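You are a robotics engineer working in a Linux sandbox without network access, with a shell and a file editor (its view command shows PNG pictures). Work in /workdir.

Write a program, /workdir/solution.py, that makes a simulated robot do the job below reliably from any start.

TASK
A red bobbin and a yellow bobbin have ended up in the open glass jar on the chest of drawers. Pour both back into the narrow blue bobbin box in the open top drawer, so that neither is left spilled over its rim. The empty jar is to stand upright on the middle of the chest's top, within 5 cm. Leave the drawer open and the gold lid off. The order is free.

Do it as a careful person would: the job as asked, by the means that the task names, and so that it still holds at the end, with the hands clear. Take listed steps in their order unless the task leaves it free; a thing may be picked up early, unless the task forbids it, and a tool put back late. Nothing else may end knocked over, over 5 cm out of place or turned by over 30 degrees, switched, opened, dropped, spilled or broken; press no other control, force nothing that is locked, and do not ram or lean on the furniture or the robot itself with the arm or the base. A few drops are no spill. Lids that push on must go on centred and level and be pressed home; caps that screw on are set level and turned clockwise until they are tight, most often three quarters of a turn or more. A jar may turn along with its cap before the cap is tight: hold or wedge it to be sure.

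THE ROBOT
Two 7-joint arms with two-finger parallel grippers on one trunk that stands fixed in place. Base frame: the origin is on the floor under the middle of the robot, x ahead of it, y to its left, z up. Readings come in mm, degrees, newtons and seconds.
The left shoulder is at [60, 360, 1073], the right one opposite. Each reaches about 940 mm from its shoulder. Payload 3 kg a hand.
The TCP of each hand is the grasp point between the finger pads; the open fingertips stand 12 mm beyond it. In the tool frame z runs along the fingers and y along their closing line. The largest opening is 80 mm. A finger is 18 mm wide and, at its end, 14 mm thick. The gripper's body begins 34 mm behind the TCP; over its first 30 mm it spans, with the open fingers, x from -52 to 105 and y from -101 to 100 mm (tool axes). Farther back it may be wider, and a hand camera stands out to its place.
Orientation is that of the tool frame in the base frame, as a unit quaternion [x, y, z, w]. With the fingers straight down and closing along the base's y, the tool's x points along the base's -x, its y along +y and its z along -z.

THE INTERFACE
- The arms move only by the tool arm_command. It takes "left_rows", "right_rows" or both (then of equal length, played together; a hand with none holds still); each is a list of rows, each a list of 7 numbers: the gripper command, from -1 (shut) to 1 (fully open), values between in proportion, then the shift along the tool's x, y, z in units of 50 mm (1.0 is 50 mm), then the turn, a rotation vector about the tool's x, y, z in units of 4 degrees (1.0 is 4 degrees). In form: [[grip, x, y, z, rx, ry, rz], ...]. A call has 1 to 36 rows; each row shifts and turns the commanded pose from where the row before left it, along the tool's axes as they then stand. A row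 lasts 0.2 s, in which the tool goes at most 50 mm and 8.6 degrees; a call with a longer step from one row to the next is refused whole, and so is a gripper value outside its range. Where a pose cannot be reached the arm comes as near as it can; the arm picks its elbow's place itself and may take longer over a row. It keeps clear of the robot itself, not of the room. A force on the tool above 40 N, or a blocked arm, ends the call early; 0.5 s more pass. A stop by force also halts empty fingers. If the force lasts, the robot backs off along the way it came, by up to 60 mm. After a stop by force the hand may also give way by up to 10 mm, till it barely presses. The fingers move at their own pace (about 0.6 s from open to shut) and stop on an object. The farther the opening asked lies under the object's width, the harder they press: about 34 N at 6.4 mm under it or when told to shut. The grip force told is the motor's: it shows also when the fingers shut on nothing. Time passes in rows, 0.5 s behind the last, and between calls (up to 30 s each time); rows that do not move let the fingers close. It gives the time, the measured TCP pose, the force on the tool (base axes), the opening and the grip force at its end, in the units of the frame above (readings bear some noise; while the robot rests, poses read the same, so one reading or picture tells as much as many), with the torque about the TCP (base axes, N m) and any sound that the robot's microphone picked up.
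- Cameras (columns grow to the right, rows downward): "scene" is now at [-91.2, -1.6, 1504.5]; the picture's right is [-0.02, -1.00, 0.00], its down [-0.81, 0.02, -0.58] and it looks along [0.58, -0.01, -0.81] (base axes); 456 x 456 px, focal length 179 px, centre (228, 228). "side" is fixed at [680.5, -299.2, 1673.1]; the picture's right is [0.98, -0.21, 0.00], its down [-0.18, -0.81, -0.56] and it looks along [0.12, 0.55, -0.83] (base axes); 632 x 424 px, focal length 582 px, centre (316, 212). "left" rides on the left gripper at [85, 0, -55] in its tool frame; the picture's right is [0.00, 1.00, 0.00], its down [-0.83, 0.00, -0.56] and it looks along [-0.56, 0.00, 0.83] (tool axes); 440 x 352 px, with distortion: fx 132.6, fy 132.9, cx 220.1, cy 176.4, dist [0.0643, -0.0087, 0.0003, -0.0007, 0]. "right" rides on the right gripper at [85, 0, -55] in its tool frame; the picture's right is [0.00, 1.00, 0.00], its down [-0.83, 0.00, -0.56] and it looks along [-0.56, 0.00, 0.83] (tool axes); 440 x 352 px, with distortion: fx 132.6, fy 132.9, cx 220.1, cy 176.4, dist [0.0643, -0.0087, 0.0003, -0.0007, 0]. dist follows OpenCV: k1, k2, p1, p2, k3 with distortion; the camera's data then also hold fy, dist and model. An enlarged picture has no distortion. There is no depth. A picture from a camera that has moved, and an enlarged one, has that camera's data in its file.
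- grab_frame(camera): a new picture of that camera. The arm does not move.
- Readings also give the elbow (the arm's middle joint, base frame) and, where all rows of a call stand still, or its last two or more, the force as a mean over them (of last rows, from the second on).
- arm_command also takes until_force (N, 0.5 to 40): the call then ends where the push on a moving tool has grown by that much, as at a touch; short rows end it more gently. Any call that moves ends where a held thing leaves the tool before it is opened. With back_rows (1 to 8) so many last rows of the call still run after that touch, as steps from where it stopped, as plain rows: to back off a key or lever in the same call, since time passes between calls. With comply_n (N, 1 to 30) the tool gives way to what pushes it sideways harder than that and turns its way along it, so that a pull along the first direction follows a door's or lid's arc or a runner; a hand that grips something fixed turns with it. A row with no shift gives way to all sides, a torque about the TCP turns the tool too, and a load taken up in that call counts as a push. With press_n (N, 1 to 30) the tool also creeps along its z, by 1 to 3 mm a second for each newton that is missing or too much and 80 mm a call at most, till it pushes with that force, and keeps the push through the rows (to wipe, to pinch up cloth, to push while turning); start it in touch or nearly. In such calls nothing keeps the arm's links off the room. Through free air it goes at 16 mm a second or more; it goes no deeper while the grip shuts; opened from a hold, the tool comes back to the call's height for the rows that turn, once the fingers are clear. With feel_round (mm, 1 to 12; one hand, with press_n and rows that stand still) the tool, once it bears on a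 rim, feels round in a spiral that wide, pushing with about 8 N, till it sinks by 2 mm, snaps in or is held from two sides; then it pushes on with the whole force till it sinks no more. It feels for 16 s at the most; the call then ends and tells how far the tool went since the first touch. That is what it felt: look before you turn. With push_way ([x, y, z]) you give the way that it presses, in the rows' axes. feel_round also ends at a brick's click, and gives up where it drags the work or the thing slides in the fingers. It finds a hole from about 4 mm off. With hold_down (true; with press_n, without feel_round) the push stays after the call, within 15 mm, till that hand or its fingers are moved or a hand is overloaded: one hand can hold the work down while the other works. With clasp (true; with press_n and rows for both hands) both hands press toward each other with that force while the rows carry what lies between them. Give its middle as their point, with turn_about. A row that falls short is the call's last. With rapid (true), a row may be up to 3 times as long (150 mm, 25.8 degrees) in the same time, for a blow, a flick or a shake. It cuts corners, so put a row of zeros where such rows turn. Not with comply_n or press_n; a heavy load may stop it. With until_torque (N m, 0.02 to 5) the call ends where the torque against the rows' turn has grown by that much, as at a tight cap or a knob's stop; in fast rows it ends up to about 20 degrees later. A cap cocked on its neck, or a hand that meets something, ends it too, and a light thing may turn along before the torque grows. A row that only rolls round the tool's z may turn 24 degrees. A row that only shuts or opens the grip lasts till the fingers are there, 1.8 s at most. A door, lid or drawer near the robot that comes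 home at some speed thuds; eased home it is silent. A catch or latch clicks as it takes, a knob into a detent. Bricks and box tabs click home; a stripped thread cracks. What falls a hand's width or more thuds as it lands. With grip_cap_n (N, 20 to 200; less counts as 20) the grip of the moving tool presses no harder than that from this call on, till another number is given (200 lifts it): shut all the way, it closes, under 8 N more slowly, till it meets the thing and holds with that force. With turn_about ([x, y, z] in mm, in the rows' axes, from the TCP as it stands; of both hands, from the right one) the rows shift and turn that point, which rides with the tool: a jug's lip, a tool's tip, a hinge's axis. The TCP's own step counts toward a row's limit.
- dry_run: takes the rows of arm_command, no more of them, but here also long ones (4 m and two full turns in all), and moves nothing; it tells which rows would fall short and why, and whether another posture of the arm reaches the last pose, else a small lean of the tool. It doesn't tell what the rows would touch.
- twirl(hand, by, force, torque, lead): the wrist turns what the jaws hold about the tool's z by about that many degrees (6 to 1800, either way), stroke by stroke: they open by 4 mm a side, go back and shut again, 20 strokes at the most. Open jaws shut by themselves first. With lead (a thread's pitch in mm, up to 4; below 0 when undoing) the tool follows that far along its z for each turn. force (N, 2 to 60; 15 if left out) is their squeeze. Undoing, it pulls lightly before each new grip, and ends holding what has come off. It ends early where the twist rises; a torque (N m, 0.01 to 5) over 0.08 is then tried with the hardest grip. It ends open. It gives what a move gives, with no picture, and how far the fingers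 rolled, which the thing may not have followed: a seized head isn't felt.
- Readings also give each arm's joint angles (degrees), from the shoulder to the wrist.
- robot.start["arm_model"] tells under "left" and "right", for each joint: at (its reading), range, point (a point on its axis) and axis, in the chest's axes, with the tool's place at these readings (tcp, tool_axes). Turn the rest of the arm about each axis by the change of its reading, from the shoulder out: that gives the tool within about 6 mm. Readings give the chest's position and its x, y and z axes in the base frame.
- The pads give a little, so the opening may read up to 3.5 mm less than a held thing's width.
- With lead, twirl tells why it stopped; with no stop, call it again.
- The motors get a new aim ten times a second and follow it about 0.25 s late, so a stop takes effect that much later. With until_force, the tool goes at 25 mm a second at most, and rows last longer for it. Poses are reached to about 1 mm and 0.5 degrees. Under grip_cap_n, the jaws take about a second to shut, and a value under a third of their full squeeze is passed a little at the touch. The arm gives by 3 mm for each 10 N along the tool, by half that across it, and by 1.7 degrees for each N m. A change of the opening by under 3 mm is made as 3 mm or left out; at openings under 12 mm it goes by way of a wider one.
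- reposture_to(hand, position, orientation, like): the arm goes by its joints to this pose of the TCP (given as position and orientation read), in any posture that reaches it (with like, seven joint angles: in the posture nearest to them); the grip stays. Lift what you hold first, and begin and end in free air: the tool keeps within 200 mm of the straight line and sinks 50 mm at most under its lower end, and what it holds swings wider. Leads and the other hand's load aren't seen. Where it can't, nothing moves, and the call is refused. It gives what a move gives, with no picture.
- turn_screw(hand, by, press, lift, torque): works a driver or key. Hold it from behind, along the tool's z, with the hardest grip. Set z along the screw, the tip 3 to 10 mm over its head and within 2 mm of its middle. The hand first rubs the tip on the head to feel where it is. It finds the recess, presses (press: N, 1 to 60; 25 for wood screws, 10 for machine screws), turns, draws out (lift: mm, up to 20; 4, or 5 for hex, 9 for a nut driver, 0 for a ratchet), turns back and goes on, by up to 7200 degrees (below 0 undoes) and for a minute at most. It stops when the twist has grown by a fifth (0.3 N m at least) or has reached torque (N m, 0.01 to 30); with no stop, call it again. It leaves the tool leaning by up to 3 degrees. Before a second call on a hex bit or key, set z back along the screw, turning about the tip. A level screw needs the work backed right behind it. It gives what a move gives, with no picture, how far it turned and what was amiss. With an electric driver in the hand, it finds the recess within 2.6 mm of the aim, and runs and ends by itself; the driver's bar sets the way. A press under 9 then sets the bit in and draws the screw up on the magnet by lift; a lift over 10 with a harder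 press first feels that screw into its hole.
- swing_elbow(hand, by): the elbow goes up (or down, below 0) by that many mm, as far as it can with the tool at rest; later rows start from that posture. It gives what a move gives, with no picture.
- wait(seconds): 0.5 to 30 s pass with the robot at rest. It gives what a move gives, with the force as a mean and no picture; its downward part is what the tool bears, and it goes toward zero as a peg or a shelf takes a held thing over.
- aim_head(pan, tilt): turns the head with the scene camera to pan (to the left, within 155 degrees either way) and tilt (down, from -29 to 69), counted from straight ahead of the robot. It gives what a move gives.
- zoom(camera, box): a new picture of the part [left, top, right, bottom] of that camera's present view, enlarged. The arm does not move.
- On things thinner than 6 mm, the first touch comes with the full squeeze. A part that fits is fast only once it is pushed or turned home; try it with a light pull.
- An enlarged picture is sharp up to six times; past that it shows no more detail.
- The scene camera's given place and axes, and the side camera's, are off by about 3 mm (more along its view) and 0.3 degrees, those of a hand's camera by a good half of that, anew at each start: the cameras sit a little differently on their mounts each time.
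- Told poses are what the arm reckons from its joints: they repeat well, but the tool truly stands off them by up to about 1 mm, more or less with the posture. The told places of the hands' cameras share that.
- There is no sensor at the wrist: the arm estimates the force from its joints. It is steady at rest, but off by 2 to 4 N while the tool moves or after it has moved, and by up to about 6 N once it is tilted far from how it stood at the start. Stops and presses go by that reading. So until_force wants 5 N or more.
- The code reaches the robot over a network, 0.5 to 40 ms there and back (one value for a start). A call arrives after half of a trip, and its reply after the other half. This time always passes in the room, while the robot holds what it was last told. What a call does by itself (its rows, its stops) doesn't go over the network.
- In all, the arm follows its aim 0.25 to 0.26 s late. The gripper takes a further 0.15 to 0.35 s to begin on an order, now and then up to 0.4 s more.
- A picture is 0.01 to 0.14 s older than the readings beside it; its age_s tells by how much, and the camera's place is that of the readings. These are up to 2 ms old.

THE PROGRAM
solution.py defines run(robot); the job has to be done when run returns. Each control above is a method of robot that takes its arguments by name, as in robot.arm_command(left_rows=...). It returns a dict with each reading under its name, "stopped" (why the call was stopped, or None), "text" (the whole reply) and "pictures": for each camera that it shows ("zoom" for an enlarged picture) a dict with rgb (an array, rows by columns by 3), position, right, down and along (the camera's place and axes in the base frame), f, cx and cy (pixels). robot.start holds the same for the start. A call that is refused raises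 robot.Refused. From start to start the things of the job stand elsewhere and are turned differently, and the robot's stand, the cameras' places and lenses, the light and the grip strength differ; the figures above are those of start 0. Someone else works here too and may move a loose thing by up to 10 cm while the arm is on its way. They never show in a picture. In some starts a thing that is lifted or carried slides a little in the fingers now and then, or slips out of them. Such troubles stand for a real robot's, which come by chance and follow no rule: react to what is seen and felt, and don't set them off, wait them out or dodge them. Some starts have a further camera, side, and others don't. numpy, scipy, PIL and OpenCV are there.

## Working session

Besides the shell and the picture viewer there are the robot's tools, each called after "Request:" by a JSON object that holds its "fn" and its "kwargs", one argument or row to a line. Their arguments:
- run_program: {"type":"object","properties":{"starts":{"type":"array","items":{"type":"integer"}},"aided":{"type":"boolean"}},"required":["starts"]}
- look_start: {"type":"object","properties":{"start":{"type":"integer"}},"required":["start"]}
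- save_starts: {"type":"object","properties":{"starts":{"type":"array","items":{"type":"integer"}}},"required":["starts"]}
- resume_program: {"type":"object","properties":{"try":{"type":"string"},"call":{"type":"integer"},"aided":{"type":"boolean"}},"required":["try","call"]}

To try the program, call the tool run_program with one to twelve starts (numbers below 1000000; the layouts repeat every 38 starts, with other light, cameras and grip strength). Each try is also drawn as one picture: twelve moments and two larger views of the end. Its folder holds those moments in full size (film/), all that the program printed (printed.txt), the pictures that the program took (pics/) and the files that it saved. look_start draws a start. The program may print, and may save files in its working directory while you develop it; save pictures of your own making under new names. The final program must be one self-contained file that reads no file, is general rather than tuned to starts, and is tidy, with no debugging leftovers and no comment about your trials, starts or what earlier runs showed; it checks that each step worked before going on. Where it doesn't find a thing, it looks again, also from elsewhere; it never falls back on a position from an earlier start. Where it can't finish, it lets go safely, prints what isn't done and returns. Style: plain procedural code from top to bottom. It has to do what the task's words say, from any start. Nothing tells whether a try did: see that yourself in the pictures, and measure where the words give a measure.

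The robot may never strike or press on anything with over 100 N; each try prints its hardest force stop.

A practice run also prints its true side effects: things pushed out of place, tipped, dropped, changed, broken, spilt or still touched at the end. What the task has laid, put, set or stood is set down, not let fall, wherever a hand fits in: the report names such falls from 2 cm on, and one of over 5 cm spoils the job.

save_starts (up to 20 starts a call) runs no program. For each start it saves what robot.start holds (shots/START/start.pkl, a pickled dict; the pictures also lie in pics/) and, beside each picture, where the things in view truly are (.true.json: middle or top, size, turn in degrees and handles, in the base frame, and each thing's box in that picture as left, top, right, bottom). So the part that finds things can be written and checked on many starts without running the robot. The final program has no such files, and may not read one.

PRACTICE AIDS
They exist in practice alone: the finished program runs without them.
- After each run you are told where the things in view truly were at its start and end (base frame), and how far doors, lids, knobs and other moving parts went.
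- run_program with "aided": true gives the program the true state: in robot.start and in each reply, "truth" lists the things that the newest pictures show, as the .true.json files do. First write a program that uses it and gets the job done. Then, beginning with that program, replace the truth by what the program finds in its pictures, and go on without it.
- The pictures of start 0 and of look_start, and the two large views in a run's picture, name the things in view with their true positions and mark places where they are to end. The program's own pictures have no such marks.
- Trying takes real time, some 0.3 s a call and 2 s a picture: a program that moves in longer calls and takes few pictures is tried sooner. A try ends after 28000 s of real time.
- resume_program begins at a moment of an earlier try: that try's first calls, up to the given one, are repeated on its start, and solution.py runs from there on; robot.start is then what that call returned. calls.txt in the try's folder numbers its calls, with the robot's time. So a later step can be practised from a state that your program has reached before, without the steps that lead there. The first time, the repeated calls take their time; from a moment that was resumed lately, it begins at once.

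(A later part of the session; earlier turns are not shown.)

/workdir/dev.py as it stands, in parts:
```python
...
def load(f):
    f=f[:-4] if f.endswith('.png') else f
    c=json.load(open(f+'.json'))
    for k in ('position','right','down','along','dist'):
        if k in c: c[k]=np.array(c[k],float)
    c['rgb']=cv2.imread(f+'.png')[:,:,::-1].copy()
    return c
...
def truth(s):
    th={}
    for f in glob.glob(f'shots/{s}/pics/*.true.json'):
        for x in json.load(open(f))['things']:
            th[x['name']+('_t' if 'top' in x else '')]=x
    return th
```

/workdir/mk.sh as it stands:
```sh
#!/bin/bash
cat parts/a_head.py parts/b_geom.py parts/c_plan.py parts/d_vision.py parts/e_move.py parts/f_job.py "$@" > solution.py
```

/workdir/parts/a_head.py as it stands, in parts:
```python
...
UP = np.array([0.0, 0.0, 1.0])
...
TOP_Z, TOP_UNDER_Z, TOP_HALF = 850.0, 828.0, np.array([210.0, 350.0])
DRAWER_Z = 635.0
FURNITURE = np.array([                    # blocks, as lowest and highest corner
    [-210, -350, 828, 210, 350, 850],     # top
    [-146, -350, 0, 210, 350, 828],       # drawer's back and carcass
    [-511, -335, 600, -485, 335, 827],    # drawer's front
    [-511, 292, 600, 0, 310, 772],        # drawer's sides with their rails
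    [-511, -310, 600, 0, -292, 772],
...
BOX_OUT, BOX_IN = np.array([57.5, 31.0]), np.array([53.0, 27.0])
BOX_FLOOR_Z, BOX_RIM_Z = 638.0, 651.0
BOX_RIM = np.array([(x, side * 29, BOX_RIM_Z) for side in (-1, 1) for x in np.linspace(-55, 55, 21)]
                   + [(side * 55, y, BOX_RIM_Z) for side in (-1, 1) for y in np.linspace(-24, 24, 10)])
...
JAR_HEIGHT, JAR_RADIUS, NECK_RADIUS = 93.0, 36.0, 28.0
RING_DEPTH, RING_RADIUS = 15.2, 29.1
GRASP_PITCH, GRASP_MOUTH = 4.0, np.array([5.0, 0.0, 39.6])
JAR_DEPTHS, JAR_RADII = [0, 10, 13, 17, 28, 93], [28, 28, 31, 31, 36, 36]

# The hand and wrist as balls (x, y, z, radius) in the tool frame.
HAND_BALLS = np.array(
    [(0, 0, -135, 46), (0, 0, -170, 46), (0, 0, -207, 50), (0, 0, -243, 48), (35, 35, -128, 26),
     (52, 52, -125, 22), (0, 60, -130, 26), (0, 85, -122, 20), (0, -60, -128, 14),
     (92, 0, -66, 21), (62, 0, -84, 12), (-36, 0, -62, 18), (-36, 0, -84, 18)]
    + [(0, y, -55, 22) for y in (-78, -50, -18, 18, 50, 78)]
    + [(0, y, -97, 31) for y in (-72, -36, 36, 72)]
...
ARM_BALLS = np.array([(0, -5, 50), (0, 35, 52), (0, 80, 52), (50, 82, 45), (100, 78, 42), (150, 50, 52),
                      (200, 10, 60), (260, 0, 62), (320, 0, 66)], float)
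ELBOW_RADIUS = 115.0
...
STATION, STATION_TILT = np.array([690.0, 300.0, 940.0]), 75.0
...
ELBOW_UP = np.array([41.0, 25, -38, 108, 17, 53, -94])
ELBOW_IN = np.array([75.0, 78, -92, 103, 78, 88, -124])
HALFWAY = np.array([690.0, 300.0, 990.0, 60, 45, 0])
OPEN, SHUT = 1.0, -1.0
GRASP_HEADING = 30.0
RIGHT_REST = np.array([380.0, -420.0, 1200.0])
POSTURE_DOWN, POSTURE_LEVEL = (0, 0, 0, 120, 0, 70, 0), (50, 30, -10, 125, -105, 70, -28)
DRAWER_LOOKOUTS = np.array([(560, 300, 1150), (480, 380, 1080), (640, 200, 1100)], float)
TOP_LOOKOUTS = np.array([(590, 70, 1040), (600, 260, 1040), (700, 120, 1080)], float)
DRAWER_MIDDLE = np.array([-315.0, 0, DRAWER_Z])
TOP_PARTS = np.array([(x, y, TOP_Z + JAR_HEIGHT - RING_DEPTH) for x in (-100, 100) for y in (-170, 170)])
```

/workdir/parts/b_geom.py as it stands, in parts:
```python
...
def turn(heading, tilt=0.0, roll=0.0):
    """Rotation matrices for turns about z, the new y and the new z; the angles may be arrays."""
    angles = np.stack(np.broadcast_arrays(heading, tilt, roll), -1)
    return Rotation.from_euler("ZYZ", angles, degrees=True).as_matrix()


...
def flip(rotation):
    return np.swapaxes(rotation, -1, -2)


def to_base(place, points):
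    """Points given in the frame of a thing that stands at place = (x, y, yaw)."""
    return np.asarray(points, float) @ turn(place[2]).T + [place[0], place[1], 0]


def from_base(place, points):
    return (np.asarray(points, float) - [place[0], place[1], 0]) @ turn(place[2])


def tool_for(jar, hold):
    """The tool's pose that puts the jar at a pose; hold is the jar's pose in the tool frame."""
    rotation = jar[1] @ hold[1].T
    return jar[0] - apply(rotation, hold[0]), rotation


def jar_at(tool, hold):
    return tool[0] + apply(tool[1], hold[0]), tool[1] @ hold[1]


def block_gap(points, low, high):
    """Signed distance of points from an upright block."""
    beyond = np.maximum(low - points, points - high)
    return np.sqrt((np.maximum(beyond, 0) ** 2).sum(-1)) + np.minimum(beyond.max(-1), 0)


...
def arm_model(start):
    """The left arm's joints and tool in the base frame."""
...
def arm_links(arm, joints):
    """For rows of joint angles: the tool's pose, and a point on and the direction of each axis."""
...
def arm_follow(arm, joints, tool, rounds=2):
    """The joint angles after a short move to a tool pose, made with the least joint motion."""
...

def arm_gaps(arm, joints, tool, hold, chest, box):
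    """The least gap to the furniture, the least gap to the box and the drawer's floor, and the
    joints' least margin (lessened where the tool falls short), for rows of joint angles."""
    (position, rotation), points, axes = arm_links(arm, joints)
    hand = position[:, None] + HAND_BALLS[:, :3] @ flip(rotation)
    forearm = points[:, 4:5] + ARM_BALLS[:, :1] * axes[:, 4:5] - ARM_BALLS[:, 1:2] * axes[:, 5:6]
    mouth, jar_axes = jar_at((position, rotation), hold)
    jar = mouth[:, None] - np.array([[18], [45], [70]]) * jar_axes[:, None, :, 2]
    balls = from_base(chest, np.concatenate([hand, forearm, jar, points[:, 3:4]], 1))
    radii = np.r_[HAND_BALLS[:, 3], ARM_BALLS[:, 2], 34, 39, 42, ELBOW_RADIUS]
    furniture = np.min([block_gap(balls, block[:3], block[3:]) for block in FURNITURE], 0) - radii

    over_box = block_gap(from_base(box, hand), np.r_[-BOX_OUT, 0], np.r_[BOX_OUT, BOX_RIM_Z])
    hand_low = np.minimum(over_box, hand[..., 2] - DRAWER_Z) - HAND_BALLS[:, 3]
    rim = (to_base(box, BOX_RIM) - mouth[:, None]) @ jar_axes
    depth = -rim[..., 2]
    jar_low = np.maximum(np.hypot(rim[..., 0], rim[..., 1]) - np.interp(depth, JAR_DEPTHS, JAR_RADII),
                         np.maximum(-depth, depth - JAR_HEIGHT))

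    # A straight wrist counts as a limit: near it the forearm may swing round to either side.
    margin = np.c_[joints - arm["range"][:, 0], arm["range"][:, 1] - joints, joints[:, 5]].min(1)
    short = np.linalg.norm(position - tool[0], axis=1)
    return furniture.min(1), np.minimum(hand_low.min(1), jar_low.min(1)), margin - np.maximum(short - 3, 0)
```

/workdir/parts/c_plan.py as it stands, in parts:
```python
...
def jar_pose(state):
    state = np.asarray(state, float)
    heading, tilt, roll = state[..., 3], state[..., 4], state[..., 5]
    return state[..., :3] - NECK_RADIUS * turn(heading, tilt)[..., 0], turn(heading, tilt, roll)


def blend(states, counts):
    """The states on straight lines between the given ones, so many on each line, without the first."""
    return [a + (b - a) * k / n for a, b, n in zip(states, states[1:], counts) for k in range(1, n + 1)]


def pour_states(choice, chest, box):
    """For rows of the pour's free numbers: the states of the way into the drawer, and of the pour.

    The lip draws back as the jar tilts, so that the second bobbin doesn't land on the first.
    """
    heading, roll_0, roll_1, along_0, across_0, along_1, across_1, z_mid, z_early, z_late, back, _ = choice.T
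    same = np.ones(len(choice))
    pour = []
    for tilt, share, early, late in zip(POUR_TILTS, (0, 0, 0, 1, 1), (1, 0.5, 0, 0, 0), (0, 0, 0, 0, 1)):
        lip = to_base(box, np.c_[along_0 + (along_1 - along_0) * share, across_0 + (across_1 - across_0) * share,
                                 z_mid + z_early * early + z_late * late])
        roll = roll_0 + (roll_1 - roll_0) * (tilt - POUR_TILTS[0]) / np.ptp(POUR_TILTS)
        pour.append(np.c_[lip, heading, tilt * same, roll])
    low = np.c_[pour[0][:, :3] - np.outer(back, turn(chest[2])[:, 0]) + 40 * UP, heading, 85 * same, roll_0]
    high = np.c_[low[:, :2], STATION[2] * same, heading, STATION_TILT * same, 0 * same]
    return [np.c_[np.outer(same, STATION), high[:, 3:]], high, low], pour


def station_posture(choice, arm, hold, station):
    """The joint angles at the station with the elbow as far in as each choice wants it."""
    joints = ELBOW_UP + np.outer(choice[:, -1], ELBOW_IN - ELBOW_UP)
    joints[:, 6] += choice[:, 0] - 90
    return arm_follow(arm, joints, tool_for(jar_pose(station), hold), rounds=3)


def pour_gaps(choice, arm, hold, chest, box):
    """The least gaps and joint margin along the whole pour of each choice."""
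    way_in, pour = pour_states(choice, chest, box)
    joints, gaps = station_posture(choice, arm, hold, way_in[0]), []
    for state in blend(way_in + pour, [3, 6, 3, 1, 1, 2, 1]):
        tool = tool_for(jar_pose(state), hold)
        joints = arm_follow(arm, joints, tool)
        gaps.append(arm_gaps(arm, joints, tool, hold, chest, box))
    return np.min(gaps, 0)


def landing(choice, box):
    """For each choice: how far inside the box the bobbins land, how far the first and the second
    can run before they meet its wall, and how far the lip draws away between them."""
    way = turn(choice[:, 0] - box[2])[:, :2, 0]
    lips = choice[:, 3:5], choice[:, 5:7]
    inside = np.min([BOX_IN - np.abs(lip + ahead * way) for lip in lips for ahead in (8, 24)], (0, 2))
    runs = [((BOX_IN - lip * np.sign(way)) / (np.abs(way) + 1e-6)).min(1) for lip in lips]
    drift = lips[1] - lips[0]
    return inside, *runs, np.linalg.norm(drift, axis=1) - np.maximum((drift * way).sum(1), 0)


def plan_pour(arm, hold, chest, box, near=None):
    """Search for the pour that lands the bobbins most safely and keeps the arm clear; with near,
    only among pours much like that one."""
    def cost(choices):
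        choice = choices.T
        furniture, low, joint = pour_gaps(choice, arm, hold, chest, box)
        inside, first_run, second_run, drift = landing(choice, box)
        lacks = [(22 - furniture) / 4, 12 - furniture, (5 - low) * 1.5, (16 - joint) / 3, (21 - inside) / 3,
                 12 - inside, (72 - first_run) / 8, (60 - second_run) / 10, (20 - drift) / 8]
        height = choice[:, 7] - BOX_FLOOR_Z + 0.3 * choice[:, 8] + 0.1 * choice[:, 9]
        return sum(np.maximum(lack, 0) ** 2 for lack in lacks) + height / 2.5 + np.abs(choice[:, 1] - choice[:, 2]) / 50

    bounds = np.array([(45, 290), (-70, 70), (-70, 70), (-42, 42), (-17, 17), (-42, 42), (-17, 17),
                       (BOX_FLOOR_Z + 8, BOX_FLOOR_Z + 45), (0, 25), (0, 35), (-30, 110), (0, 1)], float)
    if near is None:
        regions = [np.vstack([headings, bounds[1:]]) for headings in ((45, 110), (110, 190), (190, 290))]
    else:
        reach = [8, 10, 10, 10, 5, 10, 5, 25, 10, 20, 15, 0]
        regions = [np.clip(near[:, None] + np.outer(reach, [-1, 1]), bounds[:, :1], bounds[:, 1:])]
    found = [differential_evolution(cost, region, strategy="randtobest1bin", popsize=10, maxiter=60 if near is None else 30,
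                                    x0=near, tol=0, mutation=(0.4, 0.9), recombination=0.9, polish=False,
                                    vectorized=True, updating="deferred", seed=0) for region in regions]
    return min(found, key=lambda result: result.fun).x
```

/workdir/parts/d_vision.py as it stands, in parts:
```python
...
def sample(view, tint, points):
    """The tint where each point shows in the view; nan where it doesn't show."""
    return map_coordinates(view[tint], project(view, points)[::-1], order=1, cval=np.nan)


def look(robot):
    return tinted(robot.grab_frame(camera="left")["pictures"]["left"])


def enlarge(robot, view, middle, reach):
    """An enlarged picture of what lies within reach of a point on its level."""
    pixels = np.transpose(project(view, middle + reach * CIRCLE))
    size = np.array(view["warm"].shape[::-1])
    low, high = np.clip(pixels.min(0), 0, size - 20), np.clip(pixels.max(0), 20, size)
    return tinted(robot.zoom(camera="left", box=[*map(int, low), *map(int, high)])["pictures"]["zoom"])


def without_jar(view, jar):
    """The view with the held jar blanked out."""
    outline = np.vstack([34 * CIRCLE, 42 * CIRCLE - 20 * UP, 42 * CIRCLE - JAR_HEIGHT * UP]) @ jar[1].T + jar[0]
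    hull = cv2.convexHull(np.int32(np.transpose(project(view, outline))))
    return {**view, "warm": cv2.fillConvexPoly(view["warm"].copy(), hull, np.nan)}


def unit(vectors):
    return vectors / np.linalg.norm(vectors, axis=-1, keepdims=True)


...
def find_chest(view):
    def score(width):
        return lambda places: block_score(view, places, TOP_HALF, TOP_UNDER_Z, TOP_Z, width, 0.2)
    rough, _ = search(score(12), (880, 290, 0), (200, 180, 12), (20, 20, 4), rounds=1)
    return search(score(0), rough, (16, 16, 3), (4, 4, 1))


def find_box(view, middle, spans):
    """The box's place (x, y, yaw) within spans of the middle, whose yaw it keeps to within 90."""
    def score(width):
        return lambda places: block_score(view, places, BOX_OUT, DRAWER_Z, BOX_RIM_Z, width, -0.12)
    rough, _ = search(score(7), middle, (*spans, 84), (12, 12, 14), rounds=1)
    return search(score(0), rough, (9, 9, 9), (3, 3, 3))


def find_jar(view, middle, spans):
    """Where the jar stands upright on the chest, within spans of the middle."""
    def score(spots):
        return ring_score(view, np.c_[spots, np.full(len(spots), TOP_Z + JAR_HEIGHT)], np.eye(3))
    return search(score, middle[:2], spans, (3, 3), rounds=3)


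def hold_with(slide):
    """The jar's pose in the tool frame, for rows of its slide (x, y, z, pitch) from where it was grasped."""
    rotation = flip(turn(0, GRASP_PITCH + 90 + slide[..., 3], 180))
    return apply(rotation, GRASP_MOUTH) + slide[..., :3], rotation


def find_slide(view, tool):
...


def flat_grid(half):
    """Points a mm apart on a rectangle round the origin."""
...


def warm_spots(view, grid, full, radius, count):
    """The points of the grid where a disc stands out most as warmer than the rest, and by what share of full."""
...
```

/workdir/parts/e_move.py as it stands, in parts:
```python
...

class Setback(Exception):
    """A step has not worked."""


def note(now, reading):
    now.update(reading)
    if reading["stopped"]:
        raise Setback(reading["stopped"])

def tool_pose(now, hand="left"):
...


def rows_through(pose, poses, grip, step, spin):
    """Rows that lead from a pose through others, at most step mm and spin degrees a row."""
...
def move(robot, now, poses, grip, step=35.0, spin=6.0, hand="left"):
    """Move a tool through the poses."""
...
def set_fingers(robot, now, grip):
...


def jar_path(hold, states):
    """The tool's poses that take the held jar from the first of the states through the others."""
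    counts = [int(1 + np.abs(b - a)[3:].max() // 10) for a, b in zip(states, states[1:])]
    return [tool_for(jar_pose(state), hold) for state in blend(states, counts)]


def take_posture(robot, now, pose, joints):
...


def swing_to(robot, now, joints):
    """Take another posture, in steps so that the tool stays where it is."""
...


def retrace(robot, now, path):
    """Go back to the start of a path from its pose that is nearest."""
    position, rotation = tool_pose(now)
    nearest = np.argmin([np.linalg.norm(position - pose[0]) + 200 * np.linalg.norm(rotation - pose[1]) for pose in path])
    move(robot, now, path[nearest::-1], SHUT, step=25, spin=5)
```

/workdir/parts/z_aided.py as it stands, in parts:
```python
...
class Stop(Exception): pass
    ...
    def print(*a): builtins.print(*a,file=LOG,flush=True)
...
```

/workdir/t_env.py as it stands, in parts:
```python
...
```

```bash
cd /workdir && python3 - <<'E'
s=open('parts/b_geom.py').read()
s=s[:s.index('def arm_gaps')]+'''def arm_gaps(arm, joints, tool, carried, chest):
    """For rows of joint angles: the least gap of the arm and the balls that it carries to the
    furniture, and the joints' least margin, lessened where the tool falls short of its pose."""
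    (position, rotation), points, axes = arm_links(arm, joints)
    hand = position[:, None] + carried[:, :3] @ flip(rotation)
    forearm = points[:, 4:5] + ARM_BALLS[:, :1] * axes[:, 4:5] - ARM_BALLS[:, 1:2] * axes[:, 5:6]
    balls = from_base(chest, np.concatenate([hand, forearm, points[:, 3:4]], 1))
    radii = np.r_[carried[:, 3], ARM_BALLS[:, 2], ELBOW_RADIUS]
    furniture = np.min([block_gap(balls, block[:3], block[3:]) for block in FURNITURE], 0) - radii
    # A straight wrist counts as a limit: near it the forearm may swing round to either side.
    margin = np.c_[joints - arm["range"][:, 0], arm["range"][:, 1] - joints, joints[:, 5]].min(1)
    short = np.linalg.norm(position - tool[0], axis=1)
    return furniture.min(1), margin - np.maximum(short - 3, 0)


def box_gap(tool, hold, box):
    """For rows of tool poses: the least gap of the hand and the jar to the box and the drawer's floor."""
    hand = tool[0][:, None] + HAND_BALLS[:, :3] @ flip(tool[1])
    over_box = block_gap(from_base(box, hand), np.r_[-BOX_OUT, 0], np.r_[BOX_OUT, BOX_RIM_Z])
    hand_gap = np.minimum(over_box, hand[..., 2] - DRAWER_Z) - HAND_BALLS[:, 3]
    mouth, axes = jar_at(tool, hold)
    rim = (to_base(box, BOX_RIM) - mouth[:, None]) @ axes
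    depth = -rim[..., 2]
    jar_gap = np.maximum(np.hypot(rim[..., 0], rim[..., 1]) - np.interp(depth, JAR_DEPTHS, JAR_RADII),
                         np.maximum(-depth, depth - JAR_HEIGHT))
    return np.minimum(hand_gap.min(1), jar_gap.min(1))


'''
open('parts/b_geom.py','w').write(s)

s=open('parts/c_plan.py').read()
a,b=s.index('def pour_gaps'),s.index('def landing')
s=s[:a]+'''def pour_gaps(choice, arm, hold, chest, box):
    """Along the whole pour of each choice: the least gap to the furniture, joint margin and gap to the box."""
    way_in, pour = pour_states(choice, chest, box)
    carried = np.vstack([HAND_BALLS, np.c_[hold[0] - np.outer(JAR_BALLS[:, 0], hold[1][:, 2]), JAR_BALLS[:, 1]]])
    joints, gaps = station_posture(choice, arm, hold, way_in[0]), []
    for state in blend(way_in + pour, [3, 6, 1, 2, 1, 1, 2, 1]):
        tool = tool_for(jar_pose(state), hold)
        joints = arm_follow(arm, joints, tool)
        gaps.append((*arm_gaps(arm, joints, tool, carried, chest), box_gap(tool, hold, box)))
    return np.min(gaps, 0)


'''+s[b:]
s=s.replace('furniture, low, joint = pour_gaps','furniture, joint, low = pour_gaps')
s=s.replace('''    return [np.c_[np.outer(same, STATION), high[:, 3:]], high, low], pour''','''    return [np.c_[np.outer(same, STATION), high[:, 3:]], high, low, (low + pour[0]) / 2], pour''')
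s=s.replace('''    return min(found, key=lambda result: result.fun).x
''','''    best = min(found, key=lambda result: result.fun).x
    if np.any(pour_gaps(best[None], arm, hold, chest, box)[:, 0] < [5, 2, 1]) or landing(best[None], box)[0][0] < 8:
        raise Setback("there is no room to pour")
    return best


def plan_stroke(arm, chest, first, last):
    """The posture over the drawer and the tool's path on from it that draw the shut fingertips from
    one point to another, with the hand leaning no more than the room asks."""
    heading = np.degrees(np.arctan2(last[1] - first[1], last[0] - first[0]))
    yaw, toward, lean, back = (numbers.ravel() for numbers in np.meshgrid(
        heading % 90 + [-180, -90, 0], np.arange(0, 360, 30), (0, 10, 20, 30), (0, 40, 80)))
    rotation = turn(toward, lean, -toward) @ turn(yaw, 180)
    offset = np.outer(np.abs(rotation[:, 2, :2]) @ FINGERTIPS[:2], UP) - FINGERTIPS[2] * rotation[:, :, 2]
    low = first + offset + 30 * UP - np.outer(back, turn(chest[2])[:, 0])
    points = [low + 290 * UP, low, first + offset + 30 * UP, first + offset, last + offset, last + offset + 30 * UP, low]
    posture = arm_follow(arm, POSTURE_DOWN + np.outer(yaw, np.eye(7)[6]), (points[0], rotation), rounds=5)
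    joints, gaps = posture, []
    for point in blend(points, [8, 2, 1, 2, 1, 2]):
        joints = arm_follow(arm, joints, (point, rotation))
        gaps.append(arm_gaps(arm, joints, (point, rotation), HAND_BALLS, chest))
    room = np.min(gaps, (0, 1))
    best = np.argmax(np.minimum(room, 25) - lean / 5 - back / 40)
    if room[best] < 8:
        raise Setback("there is no room for the fingers")
    return posture[best], [(point[best], rotation[best]) for point in points + points[:1]]
''')
open('parts/c_plan.py','w').write(s)

s=open('parts/a_head.py').read()
s=s.replace('''JAR_DEPTHS, JAR_RADII = [0, 10, 13, 17, 28, 93], [28, 28, 31, 31, 36, 36]
''','''JAR_DEPTHS, JAR_RADII = [0, 10, 13, 17, 28, 93], [28, 28, 31, 31, 36, 36]
JAR_BALLS = np.array([(18, 34), (45, 39), (70, 42)], float)    # depth, radius
FINGERTIPS = np.array([9.0, 14.0, 12.0])                       # how far the shut ones reach in the tool frame
''').rstrip('\n')+'''


class Setback(Exception):
    """A step has not worked."""


'''
open('parts/a_head.py','w').write(s)
s=open('parts/e_move.py').read()
s=s.replace('''class Setback(Exception):
    """A step has not worked."""


''','')
s=s[:s.index('def retrace')]+'''def retrace(robot, now, path):
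    """Go back to the start of a path from its pose that is nearest, and try again if stopped."""
    for tries_left in (2, 1, 0):
        position, rotation = tool_pose(now)
        nearest = np.argmin([np.linalg.norm(position - pose[0]) + 200 * np.linalg.norm(rotation - pose[1]) for pose in path])
        try:
            return move(robot, now, path[nearest::-1], SHUT, step=25, spin=5)
        except Setback:
            if not tries_left:
                raise


'''
open('parts/e_move.py','w').write(s)
E
cat > parts/f_job.py <<'E'
# ---------------------------------------------------------------- the steps of the job

def upright(spot, above=0.0, behind=0.0):
    """The state of a jar that is upright over a spot of the top, with the hand at its side."""
    lip = np.r_[spot[:2], TOP_Z + JAR_HEIGHT + above] + (NECK_RADIUS - behind) * turn(GRASP_HEADING)[:, 0]
    return np.r_[lip, GRASP_HEADING, 0, 0]


def beside(spot, above=0.0, behind=0.0):
    """The tool's pose for grasping a jar that stands on a spot, raised and drawn back."""
    return tool_for(jar_pose(upright(spot, above, behind)), hold_with(np.zeros(4)))


def holds_jar(now):
    return 45 < now["left_opening"] < 77


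def see_hold(view, now):
    """The jar's pose in the tool frame."""
    slide, score = find_slide(view, tool_pose(now))
    if score < 0.25 or not holds_jar(now):
        raise Setback("the jar isn't seen in the fingers")
    return hold_with(slide)


def withdraw(robot, now):
    """Open the hand and draw it back and up from the top."""
    set_fingers(robot, now, OPEN)
    position, rotation = tool_pose(now)
    back = turn(GRASP_HEADING)[:, 0] * -65
    move(robot, now, [(position + back, rotation), (position + 1.6 * back + 80 * UP, rotation)], OPEN, step=15)


def survey(robot, now):
    """Look down on the drawer and give the places of the chest and of the box."""
    move(robot, now, [(RIGHT_REST, tool_pose(now, "right")[1])], OPEN, step=45, hand="right")
    if now["left_position"][2] < 975:
        withdraw(robot, now)
    for spot in DRAWER_LOOKOUTS:
        take_posture(robot, now, (spot, turn(0, 180)), POSTURE_DOWN)
        view = look(robot)
        chest, chest_score = find_chest(view)
        box, box_score = find_box(view, np.r_[to_base(chest, DRAWER_MIDDLE)[:2], 0], (160, 280))
        if chest_score > 0.25 and box_score > 0.3:
            return chest, box
    raise Setback("the chest with the box in its drawer isn't seen")


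def seek_jar(robot, now, chest):
    for spot in TOP_LOOKOUTS:
        take_posture(robot, now, (spot, beside(spot)[1]), POSTURE_LEVEL)
        view = look(robot)
        for part in to_base(chest, TOP_PARTS):
            jar, score = find_jar(enlarge(robot, view, part, 250), part, (130, 200))
            if score > RING_SEEN:
                return jar
    raise Setback("no upright jar is seen on the chest")


def pick_jar(robot, now, chest):
    """Grasp the jar from the side and lift it; look at each step of the way, since it may be moved."""
    jar = seek_jar(robot, now, chest)
    for _ in range(5):
        for above, behind, step, leeway in ((80, 110, 35, 20), (0, 65, 25, 12), (0, 0, 10, 4)):
            move(robot, now, [beside(jar, above, behind)], OPEN, step)
            seen, score = find_jar(look(robot), jar, (120, 120))
            if score < RING_SEEN or np.linalg.norm(seen - jar) > leeway:
                break
            jar = seen
        else:
            set_fingers(robot, now, SHUT)
            if not holds_jar(now):
                raise Setback("the fingers have missed the jar")
            move(robot, now, [beside(jar, 40)], SHUT, step=10)
            return see_hold(look(robot), now)
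        if not above:
            withdraw(robot, now)
        jar = seen if score >= RING_SEEN else seek_jar(robot, now, chest)
    raise Setback("the jar doesn't stay where it is seen")


def refit_pour(robot, now, arm, chest, box, choice):
    """Look at the held jar and the box from near by, and fit the pour to them."""
    view = look(robot)
    hold = see_hold(view, now)
    seen, score = find_box(without_jar(view, jar_at(tool_pose(now), hold)), box, (110, 110))
    if score < 0.13 or np.abs(seen - box).max() > 15:
        raise Setback("the box isn't where it was")
    return hold, seen, plan_pour(arm, hold, chest, seen, near=choice)


def pour_route(choice, chest, box):
    """The states of the way in and of the pour, and those of the way back, which lies a little higher."""
    way_in, pour = ([state[0] for state in states] for states in pour_states(choice[None], chest, box))
    return way_in, pour, way_in[-1:] + [state + [0, 0, 12, 0, 0, 0] for state in pour]


def tip_out(robot, now, hold, pour, shake):
    """Tilt the jar slowly over the box, and shake it to help a bobbin past its shoulder."""
    move(robot, now, [tool_for(jar_pose(pour[0]), hold)], SHUT, step=12, spin=3)
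    sway = np.r_[shake * turn(pour[0][3])[:, 0], 0, 0, 0]
    for states in (pour[:-1], pour[-2:]):
        move(robot, now, jar_path(hold, states), SHUT, step=6, spin=1.5)
        middle = states[-1] + [0, 0, 2, 0, 0, 0]
        move(robot, now, jar_path(hold, [middle] + [middle + sway, middle - sway] * 3 + [middle]), SHUT)


def jar_is_empty(robot, now):
    view = look(robot)
    mouth, axes = jar_at(tool_pose(now), see_hold(view, now))
    grid = flat_grid((23, 23))
    grid[np.linalg.norm(grid, axis=-1) > 23] = np.nan
    return warm_spots(view, (grid - RING_DEPTH * UP) @ axes.T + mouth, 0.15, 4, 1)[0][1] < 0.3


def pour_bobbins(robot, now, arm, hold, chest, box, choice):
    """Take the jar into the drawer, pour, and bring it out again; tell whether it is seen to be empty."""
    way_in, pour, way_back = pour_route(choice, chest, box)
    lifted = upright(jar_at(tool_pose(now), hold)[0], 40)
    move(robot, now, jar_path(hold, [lifted, HALFWAY, way_in[0]]), SHUT)
    joints = np.array(now["left_joint angles"])
    try:
        swing_to(robot, now, station_posture(choice[None], arm, hold, way_in[0][None])[0])
        move(robot, now, jar_path(hold, way_in[:2]), SHUT)
        hold, box, choice = refit_pour(robot, now, arm, chest, box, choice)
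        way_in, pour, way_back = pour_route(choice, chest, box)
        move(robot, now, jar_path(hold, way_in[1:]), SHUT, step=30)
        for shake in (5, 7, 9):
            hold, box, choice = refit_pour(robot, now, arm, chest, box, choice)
            way_in, pour, way_back = pour_route(choice, chest, box)
            tip_out(robot, now, hold, pour, shake)
            retrace(robot, now, jar_path(hold, way_back))
            if jar_is_empty(robot, now):
                return True
        return False
    finally:
        retrace(robot, now, jar_path(hold, way_in + way_back[1:]))
        swing_to(robot, now, joints)
        move(robot, now, jar_path(hold, [way_in[0], HALFWAY]), SHUT)


def stand_jar(robot, now, chest):
    """Set the held jar down on the middle of the top, let go, and see that it stands there."""
    hold = see_hold(look(robot), now)
    if jar_at(tool_pose(now), hold)[0][2] > TOP_Z + JAR_HEIGHT + 6:
        move(robot, now, [tool_for(jar_pose(upright(chest, 45)), hold)], SHUT)
        hold = see_hold(look(robot), now)
        above, under = (tool_for(jar_pose(upright(chest, height)), hold) for height in (12, -12))
        move(robot, now, [above], SHUT, step=15)
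        now.update(robot.arm_command(left_rows=rows_through(tool_pose(now), [under], SHUT, 2, 1), until_force=6))
    withdraw(robot, now)
    jar, score = find_jar(look(robot), chest, (120, 120))
    if score < RING_SEEN or np.linalg.norm(jar - chest[:2]) > 35:
        raise Setback("the jar isn't seen upright on the middle of the top")


def see_bobbins(robot, now, box):
    """Look into the box from above: give its place, how many bobbins lie side by side in it, and where the plainest is."""
    take_posture(robot, now, (np.array([box[0] + 30, box[1], 1020]), turn(0, 180)), POSTURE_DOWN)
    view = enlarge(robot, look(robot), np.r_[box[:2], BOX_RIM_Z], 110)
    box, score = find_box(view, box, (50, 50))
    if score < 0.25:
        raise Setback("the box isn't where it was")
    grid = to_base(box, flat_grid(BOX_IN) + BOX_RIM_Z * UP)
    spots = warm_spots(view, grid, 0.2, 9, 2)
    # Two that stand on edge show both threads, however close together they are.
    warm, gold = (tint - np.median(tint) for tint in (sample(view, "warm", grid), sample(view, "gold", grid)))
    both_threads = min(np.sum(warm - gold > 0.5), np.sum(gold > 0.6)) > 80
    return box, 2 if both_threads else sum(share > 0.55 for _, share in spots), spots[0][0]


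def settle_bobbins(robot, now, arm, chest, box):
    """Count the bobbins in the box. Where only one shows, the other may lie under it: stroke over
    it just above the rim, toward the middle of the box."""
    box, count, spot = see_bobbins(robot, now, box)
    if count == 1:
        along = from_base(box, spot)[0]
        way = unit(to_base(box, [along - np.copysign(35, along), 0, BOX_RIM_Z]) - spot)
        posture, path = plan_stroke(arm, chest, spot + 4 * UP - 36 * way, spot + 4 * UP + 12 * way)
        take_posture(robot, now, path[0], posture)
        try:
            move(robot, now, path[1:3], SHUT, step=25)
            move(robot, now, path[3:6], SHUT, step=4)
        finally:
            retrace(robot, now, path[:3])
        box, count, spot = see_bobbins(robot, now, box)
    return count


def run(robot):
    now, arm = dict(robot.start), arm_model(robot.start)
    emptied, stood, inside = False, False, 0
    for attempts_left in range(6, -1, -1):
        try:
            if not holds_jar(now):
                chest, box = survey(robot, now)
                if attempts_left > 1 and not (emptied and stood):
                    choice = None if emptied else plan_pour(arm, hold_with(np.zeros(4)), chest, box)
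                    stood = False
                    hold = pick_jar(robot, now, chest)
                    emptied = emptied or pour_bobbins(robot, now, arm, hold, chest, box, choice)
            if holds_jar(now):
                stand_jar(robot, now, chest)
                stood = True
            inside = settle_bobbins(robot, now, arm, chest, box)
            if stood and (emptied or inside == 2):
                break
        except (Setback, robot.Refused) as setback:
            print("Setback:", setback)
            now.update(robot.wait(seconds=1))
            if now["left_position"][2] < TOP_Z:
                print("The hand can't be drawn out of the drawer.")
                break
    if inside < 2:
        print(f"Not done: {inside} of the two bobbins seen lying in the box.")
    if not stood:
        print("Not done: the jar doesn't stand on the middle of the top.")
E
python3 - <<'E'
s=open('/workdir/parts/a_head.py').read()
s=s.replace('RING_DEPTH, RING_RADIUS = 15.2, 29.1\n','RING_DEPTH, RING_RADIUS, RING_SEEN = 15.2, 29.1, 0.14\n')
open('/workdir/parts/a_head.py','w').write(s)
s=open('/workdir/parts/e_move.py').read()
s=s.replace('''    """The tool's poses that take the held jar from the first of the states through the others."""
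    counts = [int(1 + np.abs(b - a)[3:].max() // 10) for a, b in zip(states, states[1:])]
    return [tool_for(jar_pose(state), hold) for state in blend(states, counts)]''','''    """The tool's poses that take the held jar through the states."""
    counts = [int(1 + np.abs(b - a)[3:].max() // 10) for a, b in zip(states, states[1:])]
    return [tool_for(jar_pose(state), hold) for state in states[:1] + blend(states, counts)]''')
open('/workdir/parts/e_move.py','w').write(s)
E
cat > t_st.py <<'E'
from t_env import *
np.set_printoptions(precision=0)
bad=0
for s in range(38):
    st=pickle.load(open(f'shots/{s}/start.pkl','rb'));arm=arm_model(st);t=truth(s)
    chest=np.r_[t['cloth chest top_t']['top'][:2],0];box=np.r_[t['bobbin box']['centre'][:2],t['bobbin box']['yaw']];o=[]
    for a,c in ((-35,12),(-5,-12),(5,12),(35,-12)):
        spot=to_base(box,[a,c,651]);way=unit(to_base(box,[a-np.copysign(35,a),0,651])-spot)
        try:
            q,p=plan_stroke(arm,chest,spot+4*UP-36*way,spot+4*UP+12*way);o.append(int(round(np.degrees(np.arccos(-p[0][1][2,2])))))
        except Setback: o.append('X')
    print(s,o,end=' ')
E
time python3 t_st.py
```

```text
0 [30, 'X', 30, 30] 1 [30, 30, 30, 20] 2 [20, 30, 30, 30] 3 [30, 30, 30, 30] 4 [30, 30, 30, 20] 5 [30, 20, 10, 10] 6 [10, 20, 20, 30] 7 ['X', 30, 30, 30] 8 [30, 30, 20, 30] 9 [30, 30, 30, 30] 10 [30, 'X', 'X', 'X'] 11 [30, 20, 30, 30] 12 [30, 20, 30, 30] 13 [30, 20, 20, 20] 14 ['X', 20, 30, 30] 15 [30, 30, 20, 30] 16 [20, 30, 30, 30] 17 [20, 30, 20, 10] 18 [30, 30, 30, 30] 19 ['X', 20, 20, 20] 20 ['X', 'X', 30, 30] 21 [20, 30, 30, 'X'] 22 [30, 30, 30, 30] 23 [30, 10, 10, 30] 24 [30, 30, 10, 30] 25 [30, 30, 20, 30] 26 ['X', 30, 30, 30] 27 [20, 20, 20, 30] 28 [30, 20, 30, 30] 29 [30, 30, 20, 20] 30 [30, 30, 30, 20] 31 [30, 30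, 30, 30] 32 [30, 30, 'X', 'X'] 33 [30, 30, 30, 30] 34 [30, 20, 30, 30] 35 [30, 30, 30, 30] 36 ['X', 30, 30, 30] 37 ['X', 30, 20, 30] 
real	0m40.464s
user	0m39.221s
sys	0m1.071s
```

```bash
cd /workdir && cat > t_st2.py <<'E'
from t_env import *
np.set_printoptions(precision=0)
for s in (3,10,26):
    st=pickle.load(open(f'shots/{s}/start.pkl','rb'));arm=arm_model(st);t=truth(s)
    chest=np.r_[t['cloth chest top_t']['top'][:2],0];box=np.r_[t['bobbin box']['centre'][:2],t['bobbin box']['yaw']]
    for yaw in (0,-90):
      for toward,lean in ((0,0),(180,15),(180,30),(90,20),(270,20),(0,15)):
        R=(turn(toward,lean,-toward)@turn(yaw,180))[None];p=np.r_[box[:2],667][None];back=np.array([40,0,0])
        q=arm_follow(arm,np.array([POSTURE_DOWN])+yaw*np.eye(7)[6],(p+320*UP-back,R),5);q0=q;G=[]
        for x in blend([p+320*UP-back,p-back+30*UP,p],[8,2]):
            q=arm_follow(arm,q,(x,R));G.append(np.ravel(arm_gaps(arm,q,(x,R),HAND_BALLS,chest)))
        print(s,yaw,toward,lean,q0,q,np.min(G,0),G[-1])
E
python3 t_st2.py
```

```text
3 0 0 0 [[  0. -19.   0. 152.   0.  46.   0.]] [[  0.  41.  -0. 139.  -0.   0.   1.]] [34. -2.] [41.  0.]
3 0 180 15 [[  0. -25.   0. 163.   0.  27.   1.]] [[  2.  45.  -2. 144.  -2. -24.   3.]] [-13. -27.] [ -5. -24.]
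3 0 180 30 [[ -0. -26.   1. 172.  -0.   4.   1.]] [[ -2.  54.   3. 145.   2. -49.  -3.]] [-61. -53.] [-43. -49.]
3 0 90 20 [[ -0. -17.  -6. 151.  24.  51. -22.]] [[ -1.  41.   2. 131.  68.  20. -66.]] [19. 19.] [19. 20.]
3 0 270 20 [[  1. -17.   6. 151. -23.  51.  23.]] [[  1.  41.  -1. 131. -68.  21.  67.]] [34. 20.] [39. 21.]
3 0 0 15 [[  0. -10.   0. 141.   0.  64.   0.]] [[  0.  41.   0. 130.   0.  24.   0.]] [-12.  22.] [-12.  24.]
3 -90 0 0 [[  0. -19.   0. 152.   0.  46. -90.]] [[  0.  41.  -0. 139.  -0.   0. -89.]] [13. -2.] [16.  0.]
3 -90 180 15 [[  0. -25.   0. 163.   0.  27. -89.]] [[  2.  45.  -2. 144.  -2. -24. -87.]] [-13. -27.] [ -5. -24.]
3 -90 180 30 [[ -0. -26.   1. 172.  -0.   4. -89.]] [[ -2.  54.   3. 145.   2. -49. -93.]] [-61. -53.] [-43. -49.]
3 -90 90 20 [[  -0.  -17.   -6.  151.   24.   51. -112.]] [[  -1.   41.    2.  131.   68.   20. -156.]] [19. 19.] [19. 20.]
3 -90 270 20 [[  1. -17.   6. 151. -23.  51. -67.]] [[  1.  41.  -1. 131. -68.  21. -23.]] [19. 20.] [22. 21.]
3 -90 0 15 [[  0. -10.   0. 141.   0.  64. -90.]] [[  0.  41.   0. 130.   0.  24. -90.]] [-12.  22.] [-12.  24.]
10 0 0 0 [[  2.  17.   2. 109.  -1.  54.   4.]] [[ 3. 58.  1. 93. -2. 29.  5.]] [-24.  25.] [-24.  29.]
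10 0 180 15 [[  2.  11.   1. 122.  -2.  32.   6.]] [[  4.  57.  -1. 103.  -5.   5.   8.]] [19.  1.] [19.  5.]
10 0 180 30 [[  2.  10.   1. 132. -10.   9.  12.]] [[ 10.  60.  -9. 107. -13. -18.  21.]] [-39. -22.] [ -2. -18.]
10 0 90 20 [[ -2.  17.   1. 109.  24.  56. -15.]] [[ -3.  59.   4.  91.  31.  34. -27.]] [-25.  30.] [-25.  34.]
10 0 270 20 [[  6.  19.   3. 107. -24.  60.  22.]] [[  8.  60.  -1.  89. -31.  38.  33.]] [-25.  35.] [-25.  38.]
10 0 0 15 [[ 2. 25.  2. 94.  0. 76.  4.]] [[ 2. 64.  1. 77. -0. 54.  3.]] [-49.  35.] [-49.  35.]
10 -90 0 0 [[  2.  17.   2. 109.  -1.  54. -86.]] [[  3.  58.   1.  93.  -2.  29. -85.]] [-33.  25.] [-24.  29.]
10 -90 180 15 [[  2.  11.   1. 122.  -2.  32. -84.]] [[  4.  57.  -1. 103.  -5.   5. -82.]] [-26.   1.] [-6.  5.]
10 -90 180 30 [[  2.  10.   1. 132. -10.   9. -78.]] [[ 10.  60.  -9. 107. -13. -18. -69.]] [-38. -22.] [ -4. -18.]
10 -90 90 20 [[  -2.   17.    1.  109.   24.   56. -105.]] [[  -3.   59.    4.   91.   31.   34. -117.]] [-27.  30.] [-25.  34.]
10 -90 270 20 [[  6.  19.   3. 107. -24.  60. -68.]] [[  8.  60.  -1.  89. -31.  38. -57.]] [-27.  35.] [-25.  38.]
10 -90 0 15 [[  2.  25.   2.  94.   0.  76. -86.]] [[  2.  64.   1.  77.  -0.  54. -87.]] [-49.  35.] [-49.  35.]
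26 0 0 0 [[  1.  -6.   1. 139.   0.  47.   2.]] [[  1.  45.   0. 125.  -1.  10.   3.]] [-34.   7.] [-34.  10.]
26 0 180 15 [[  1. -11.   1. 149.  -1.  26.   3.]] [[  4.  47.  -3. 132.  -7. -14.   9.]] [ 10. -17.] [ 10. -14.]
26 0 180 30 [[ -3. -12.   4. 158.  -2.   3.   4.]] [[-15.  57.  20. 132.  20. -40. -27.]] [ -0. -43.] [ 40. -40.]
26 0 90 20 [[ -1.  -4.  -3. 138.  26.  51. -21.]] [[ -4.  46.   5. 120.  50.  22. -49.]] [-34.  20.] [-34.  22.]
26 0 270 20 [[  3.  -4.   5. 137. -25.  53.  24.]] [[  6.  46.  -3. 120. -49.  24.  51.]] [-34.  22.] [-34.  24.]
26 0 0 15 [[  1.   2.   1. 127.   0.  66.   2.]] [[  1.  47.   1. 115.  -0.  33.   2.]] [-50.  31.] [-49.  33.]
26 -90 0 0 [[  1.  -6.   1. 139.   0.  47. -88.]] [[  1.  45.   0. 125.  -1.  10. -87.]] [-34.   7.] [-34.  10.]
26 -90 180 15 [[  1. -11.   1. 149.  -1.  26. -87.]] [[  4.  47.  -3. 132.  -7. -14. -81.]] [-29. -17.] [-12. -14.]
26 -90 180 30 [[ -3. -12.   4. 158.  -2.   3. -86.]] [[ -15.   57.   20.  132.   20.  -40. -117.]] [-10. -43.] [ -7. -40.]
26 -90 90 20 [[  -1.   -4.   -3.  138.   26.   51. -111.]] [[  -4.   46.    5.  120.   50.   22. -139.]] [-34.  20.] [-34.  22.]
26 -90 270 20 [[  3.  -4.   5. 137. -25.  53. -66.]] [[  6.  46.  -3. 120. -49.  24. -39.]] [-34.  22.] [-34.  24.]
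26 -90 0 15 [[  1.   2.   1. 127.   0.  66. -88.]] [[  1.  47.   1. 115.  -0.  33. -88.]] [-58.  31.] [-58.  33.]
```

```bash
cd /workdir && python3 - <<'E'
s=open('parts/c_plan.py').read()
a,b=s.index('def station_posture'),s.index('def pour_gaps')
s=s[:a]+'''def station_posture(arm, tool, heading, elbow):
    """The joint angles for rows of tool poses at the station, with the elbow in by a share of its way."""
    joints = ELBOW_UP + np.outer(elbow, ELBOW_IN - ELBOW_UP)
    joints[:, 6] += heading - 90
    return arm_follow(arm, joints, tool, rounds=3)


'''+s[b:]
s=s.replace('''    joints, gaps = station_posture(choice, arm, hold, way_in[0]), []
''','''    joints, gaps = station_posture(arm, tool_for(jar_pose(way_in[0]), hold), choice[:, 0], choice[:, -1]), []
''')
s=s[:s.index('def plan_stroke')]+'''def plan_stroke(arm, chest, first, last):
    """The posture at the station and the tool's path from there that draw the shut fingertips from
    one point to another, with the hand leaning no more than the room asks."""
    square = np.degrees(np.arctan2(last[1] - first[1], last[0] - first[0]) - 0.3) % 90 + np.degrees(0.3)
    heading, toward, lean, back, elbow = (numbers.ravel() for numbers in np.meshgrid(
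        square + [0, 90, 180], np.arange(0, 360, 45), (0, 8, 16, 24, 32), (0, 40, 80), (0.4, 0.6, 0.8)))
    rotation = turn(toward, lean, -toward) @ turn(heading, 180, 180)
    offset = np.outer(np.abs(rotation[:, 2, :2]) @ FINGERTIPS[:2], UP) - FINGERTIPS[2] * rotation[:, :, 2]
    low = first + offset + 30 * UP - np.outer(back, turn(chest[2])[:, 0])
    points = [STATION + 70 * UP + 0 * low, low + 290 * UP, low, first + offset + 30 * UP, first + offset,
              last + offset, last + offset + 30 * UP, low]
    posture = station_posture(arm, (points[0], rotation), heading, elbow)
    joints, gaps = posture, []
    for point in blend(points, [3, 8, 2, 1, 2, 1, 2]):
        joints = arm_follow(arm, joints, (point, rotation))
        gaps.append(arm_gaps(arm, joints, (point, rotation), HAND_BALLS, chest))
    room = np.min(gaps, (0, 1))
    best = np.argmax(np.minimum(room, 22) - lean / 5 - back / 40)
    if room[best] < 8:
        raise Setback("there is no room for the fingers")
    return posture[best], [(point[best], rotation[best]) for point in points]


'''
s=s.replace('''np.degrees(np.arctan2(last[1] - first[1], last[0] - first[0]) - 0.3) % 90 + np.degrees(0.3)''','''(np.degrees(np.arctan2(last[1] - first[1], last[0] - first[0])) - 20) % 90 + 20''')
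open('parts/c_plan.py','w').write(s)
s=open('parts/f_job.py').read()
s=s.replace('''station_posture(choice[None], arm, hold, way_in[0][None])[0])''','''station_posture(arm, tool_for(jar_pose(way_in[:1]), hold), choice[0], choice[-1])[0])''')
s=s.replace('''        take_posture(robot, now, path[0], posture)
        try:
            move(robot, now, path[1:3], SHUT, step=25)
            move(robot, now, path[3:6], SHUT, step=4)
        finally:
            retrace(robot, now, path[:3])
''','''        move(robot, now, path[:1], SHUT)
        joints = np.array(now["left_joint angles"])
        swing_to(robot, now, posture)
        try:
            move(robot, now, path[1:4], SHUT, step=25)
            move(robot, now, path[4:], SHUT, step=4)
        finally:
            retrace(robot, now, path[:4])
            swing_to(robot, now, joints)
''')
open('parts/f_job.py','w').write(s)
E
time python3 t_st.py
```

```text
0 [24, 32, 24, 32] 1 [32, 24, 8, 8] 2 [16, 16, 32, 32] 3 [8, 24, 0, 0] 4 [16, 0, 16, 0] 5 [16, 24, 0, 0] 6 [8, 8, 24, 24] 7 [32, 16, 0, 0] 8 [8, 32, 8, 16] 9 [0, 0, 0, 24] 10 [16, 32, 'X', 'X'] 11 [0, 8, 16, 0] 12 [8, 0, 0, 24] 13 [8, 0, 0, 16] 14 [16, 8, 16, 0] 15 [16, 0, 8, 0] 16 [16, 0, 0, 24] 17 [0, 0, 0, 8] 18 [0, 8, 0, 24] 19 [32, 24, 16, 8] 20 ['X', 'X', 32, 32] 21 [24, 32, 32, 'X'] 22 [16, 0, 0, 24] 23 [0, 8, 8, 32] 24 [32, 16, 16, 0] 25 [24, 16, 8, 0] 26 ['X', 32, 32, 32] 27 [16, 'X', 0, 8] 28 ['X', 8, 8, 16] 29 [32, 32, 8, 8] 30 [32, 0, 0, 0] 31 [8, 24, 0, 0] 32 [24, 32, 'X', 'X'] 33 [32, 8, 16, 16] /workdir/t_st.py:10: RuntimeWarning: invalid value encountered in arccos
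  q,p=plan_stroke(arm,chest,spot+4*UP-36*way,spot+4*UP+12*way);o.append(int(round(np.degrees(np.arccos(-p[0][1][2,2])))))
Traceback (most recent call last):
  File "/workdir/t_st.py", line 10, in <module>
    q,p=plan_stroke(arm,chest,spot+4*UP-36*way,spot+4*UP+12*way);o.append(int(round(np.degrees(np.arccos(-p[0][1][2,2])))))
                                                                              ~~~~~^^^^^^^^^^^^^^^^^^^^^^^^^^^^^^^^^^^^^^
ValueError: cannot convert float NaN to integer

real	1m38.529s
user	1m33.768s
sys	0m4.800s
```

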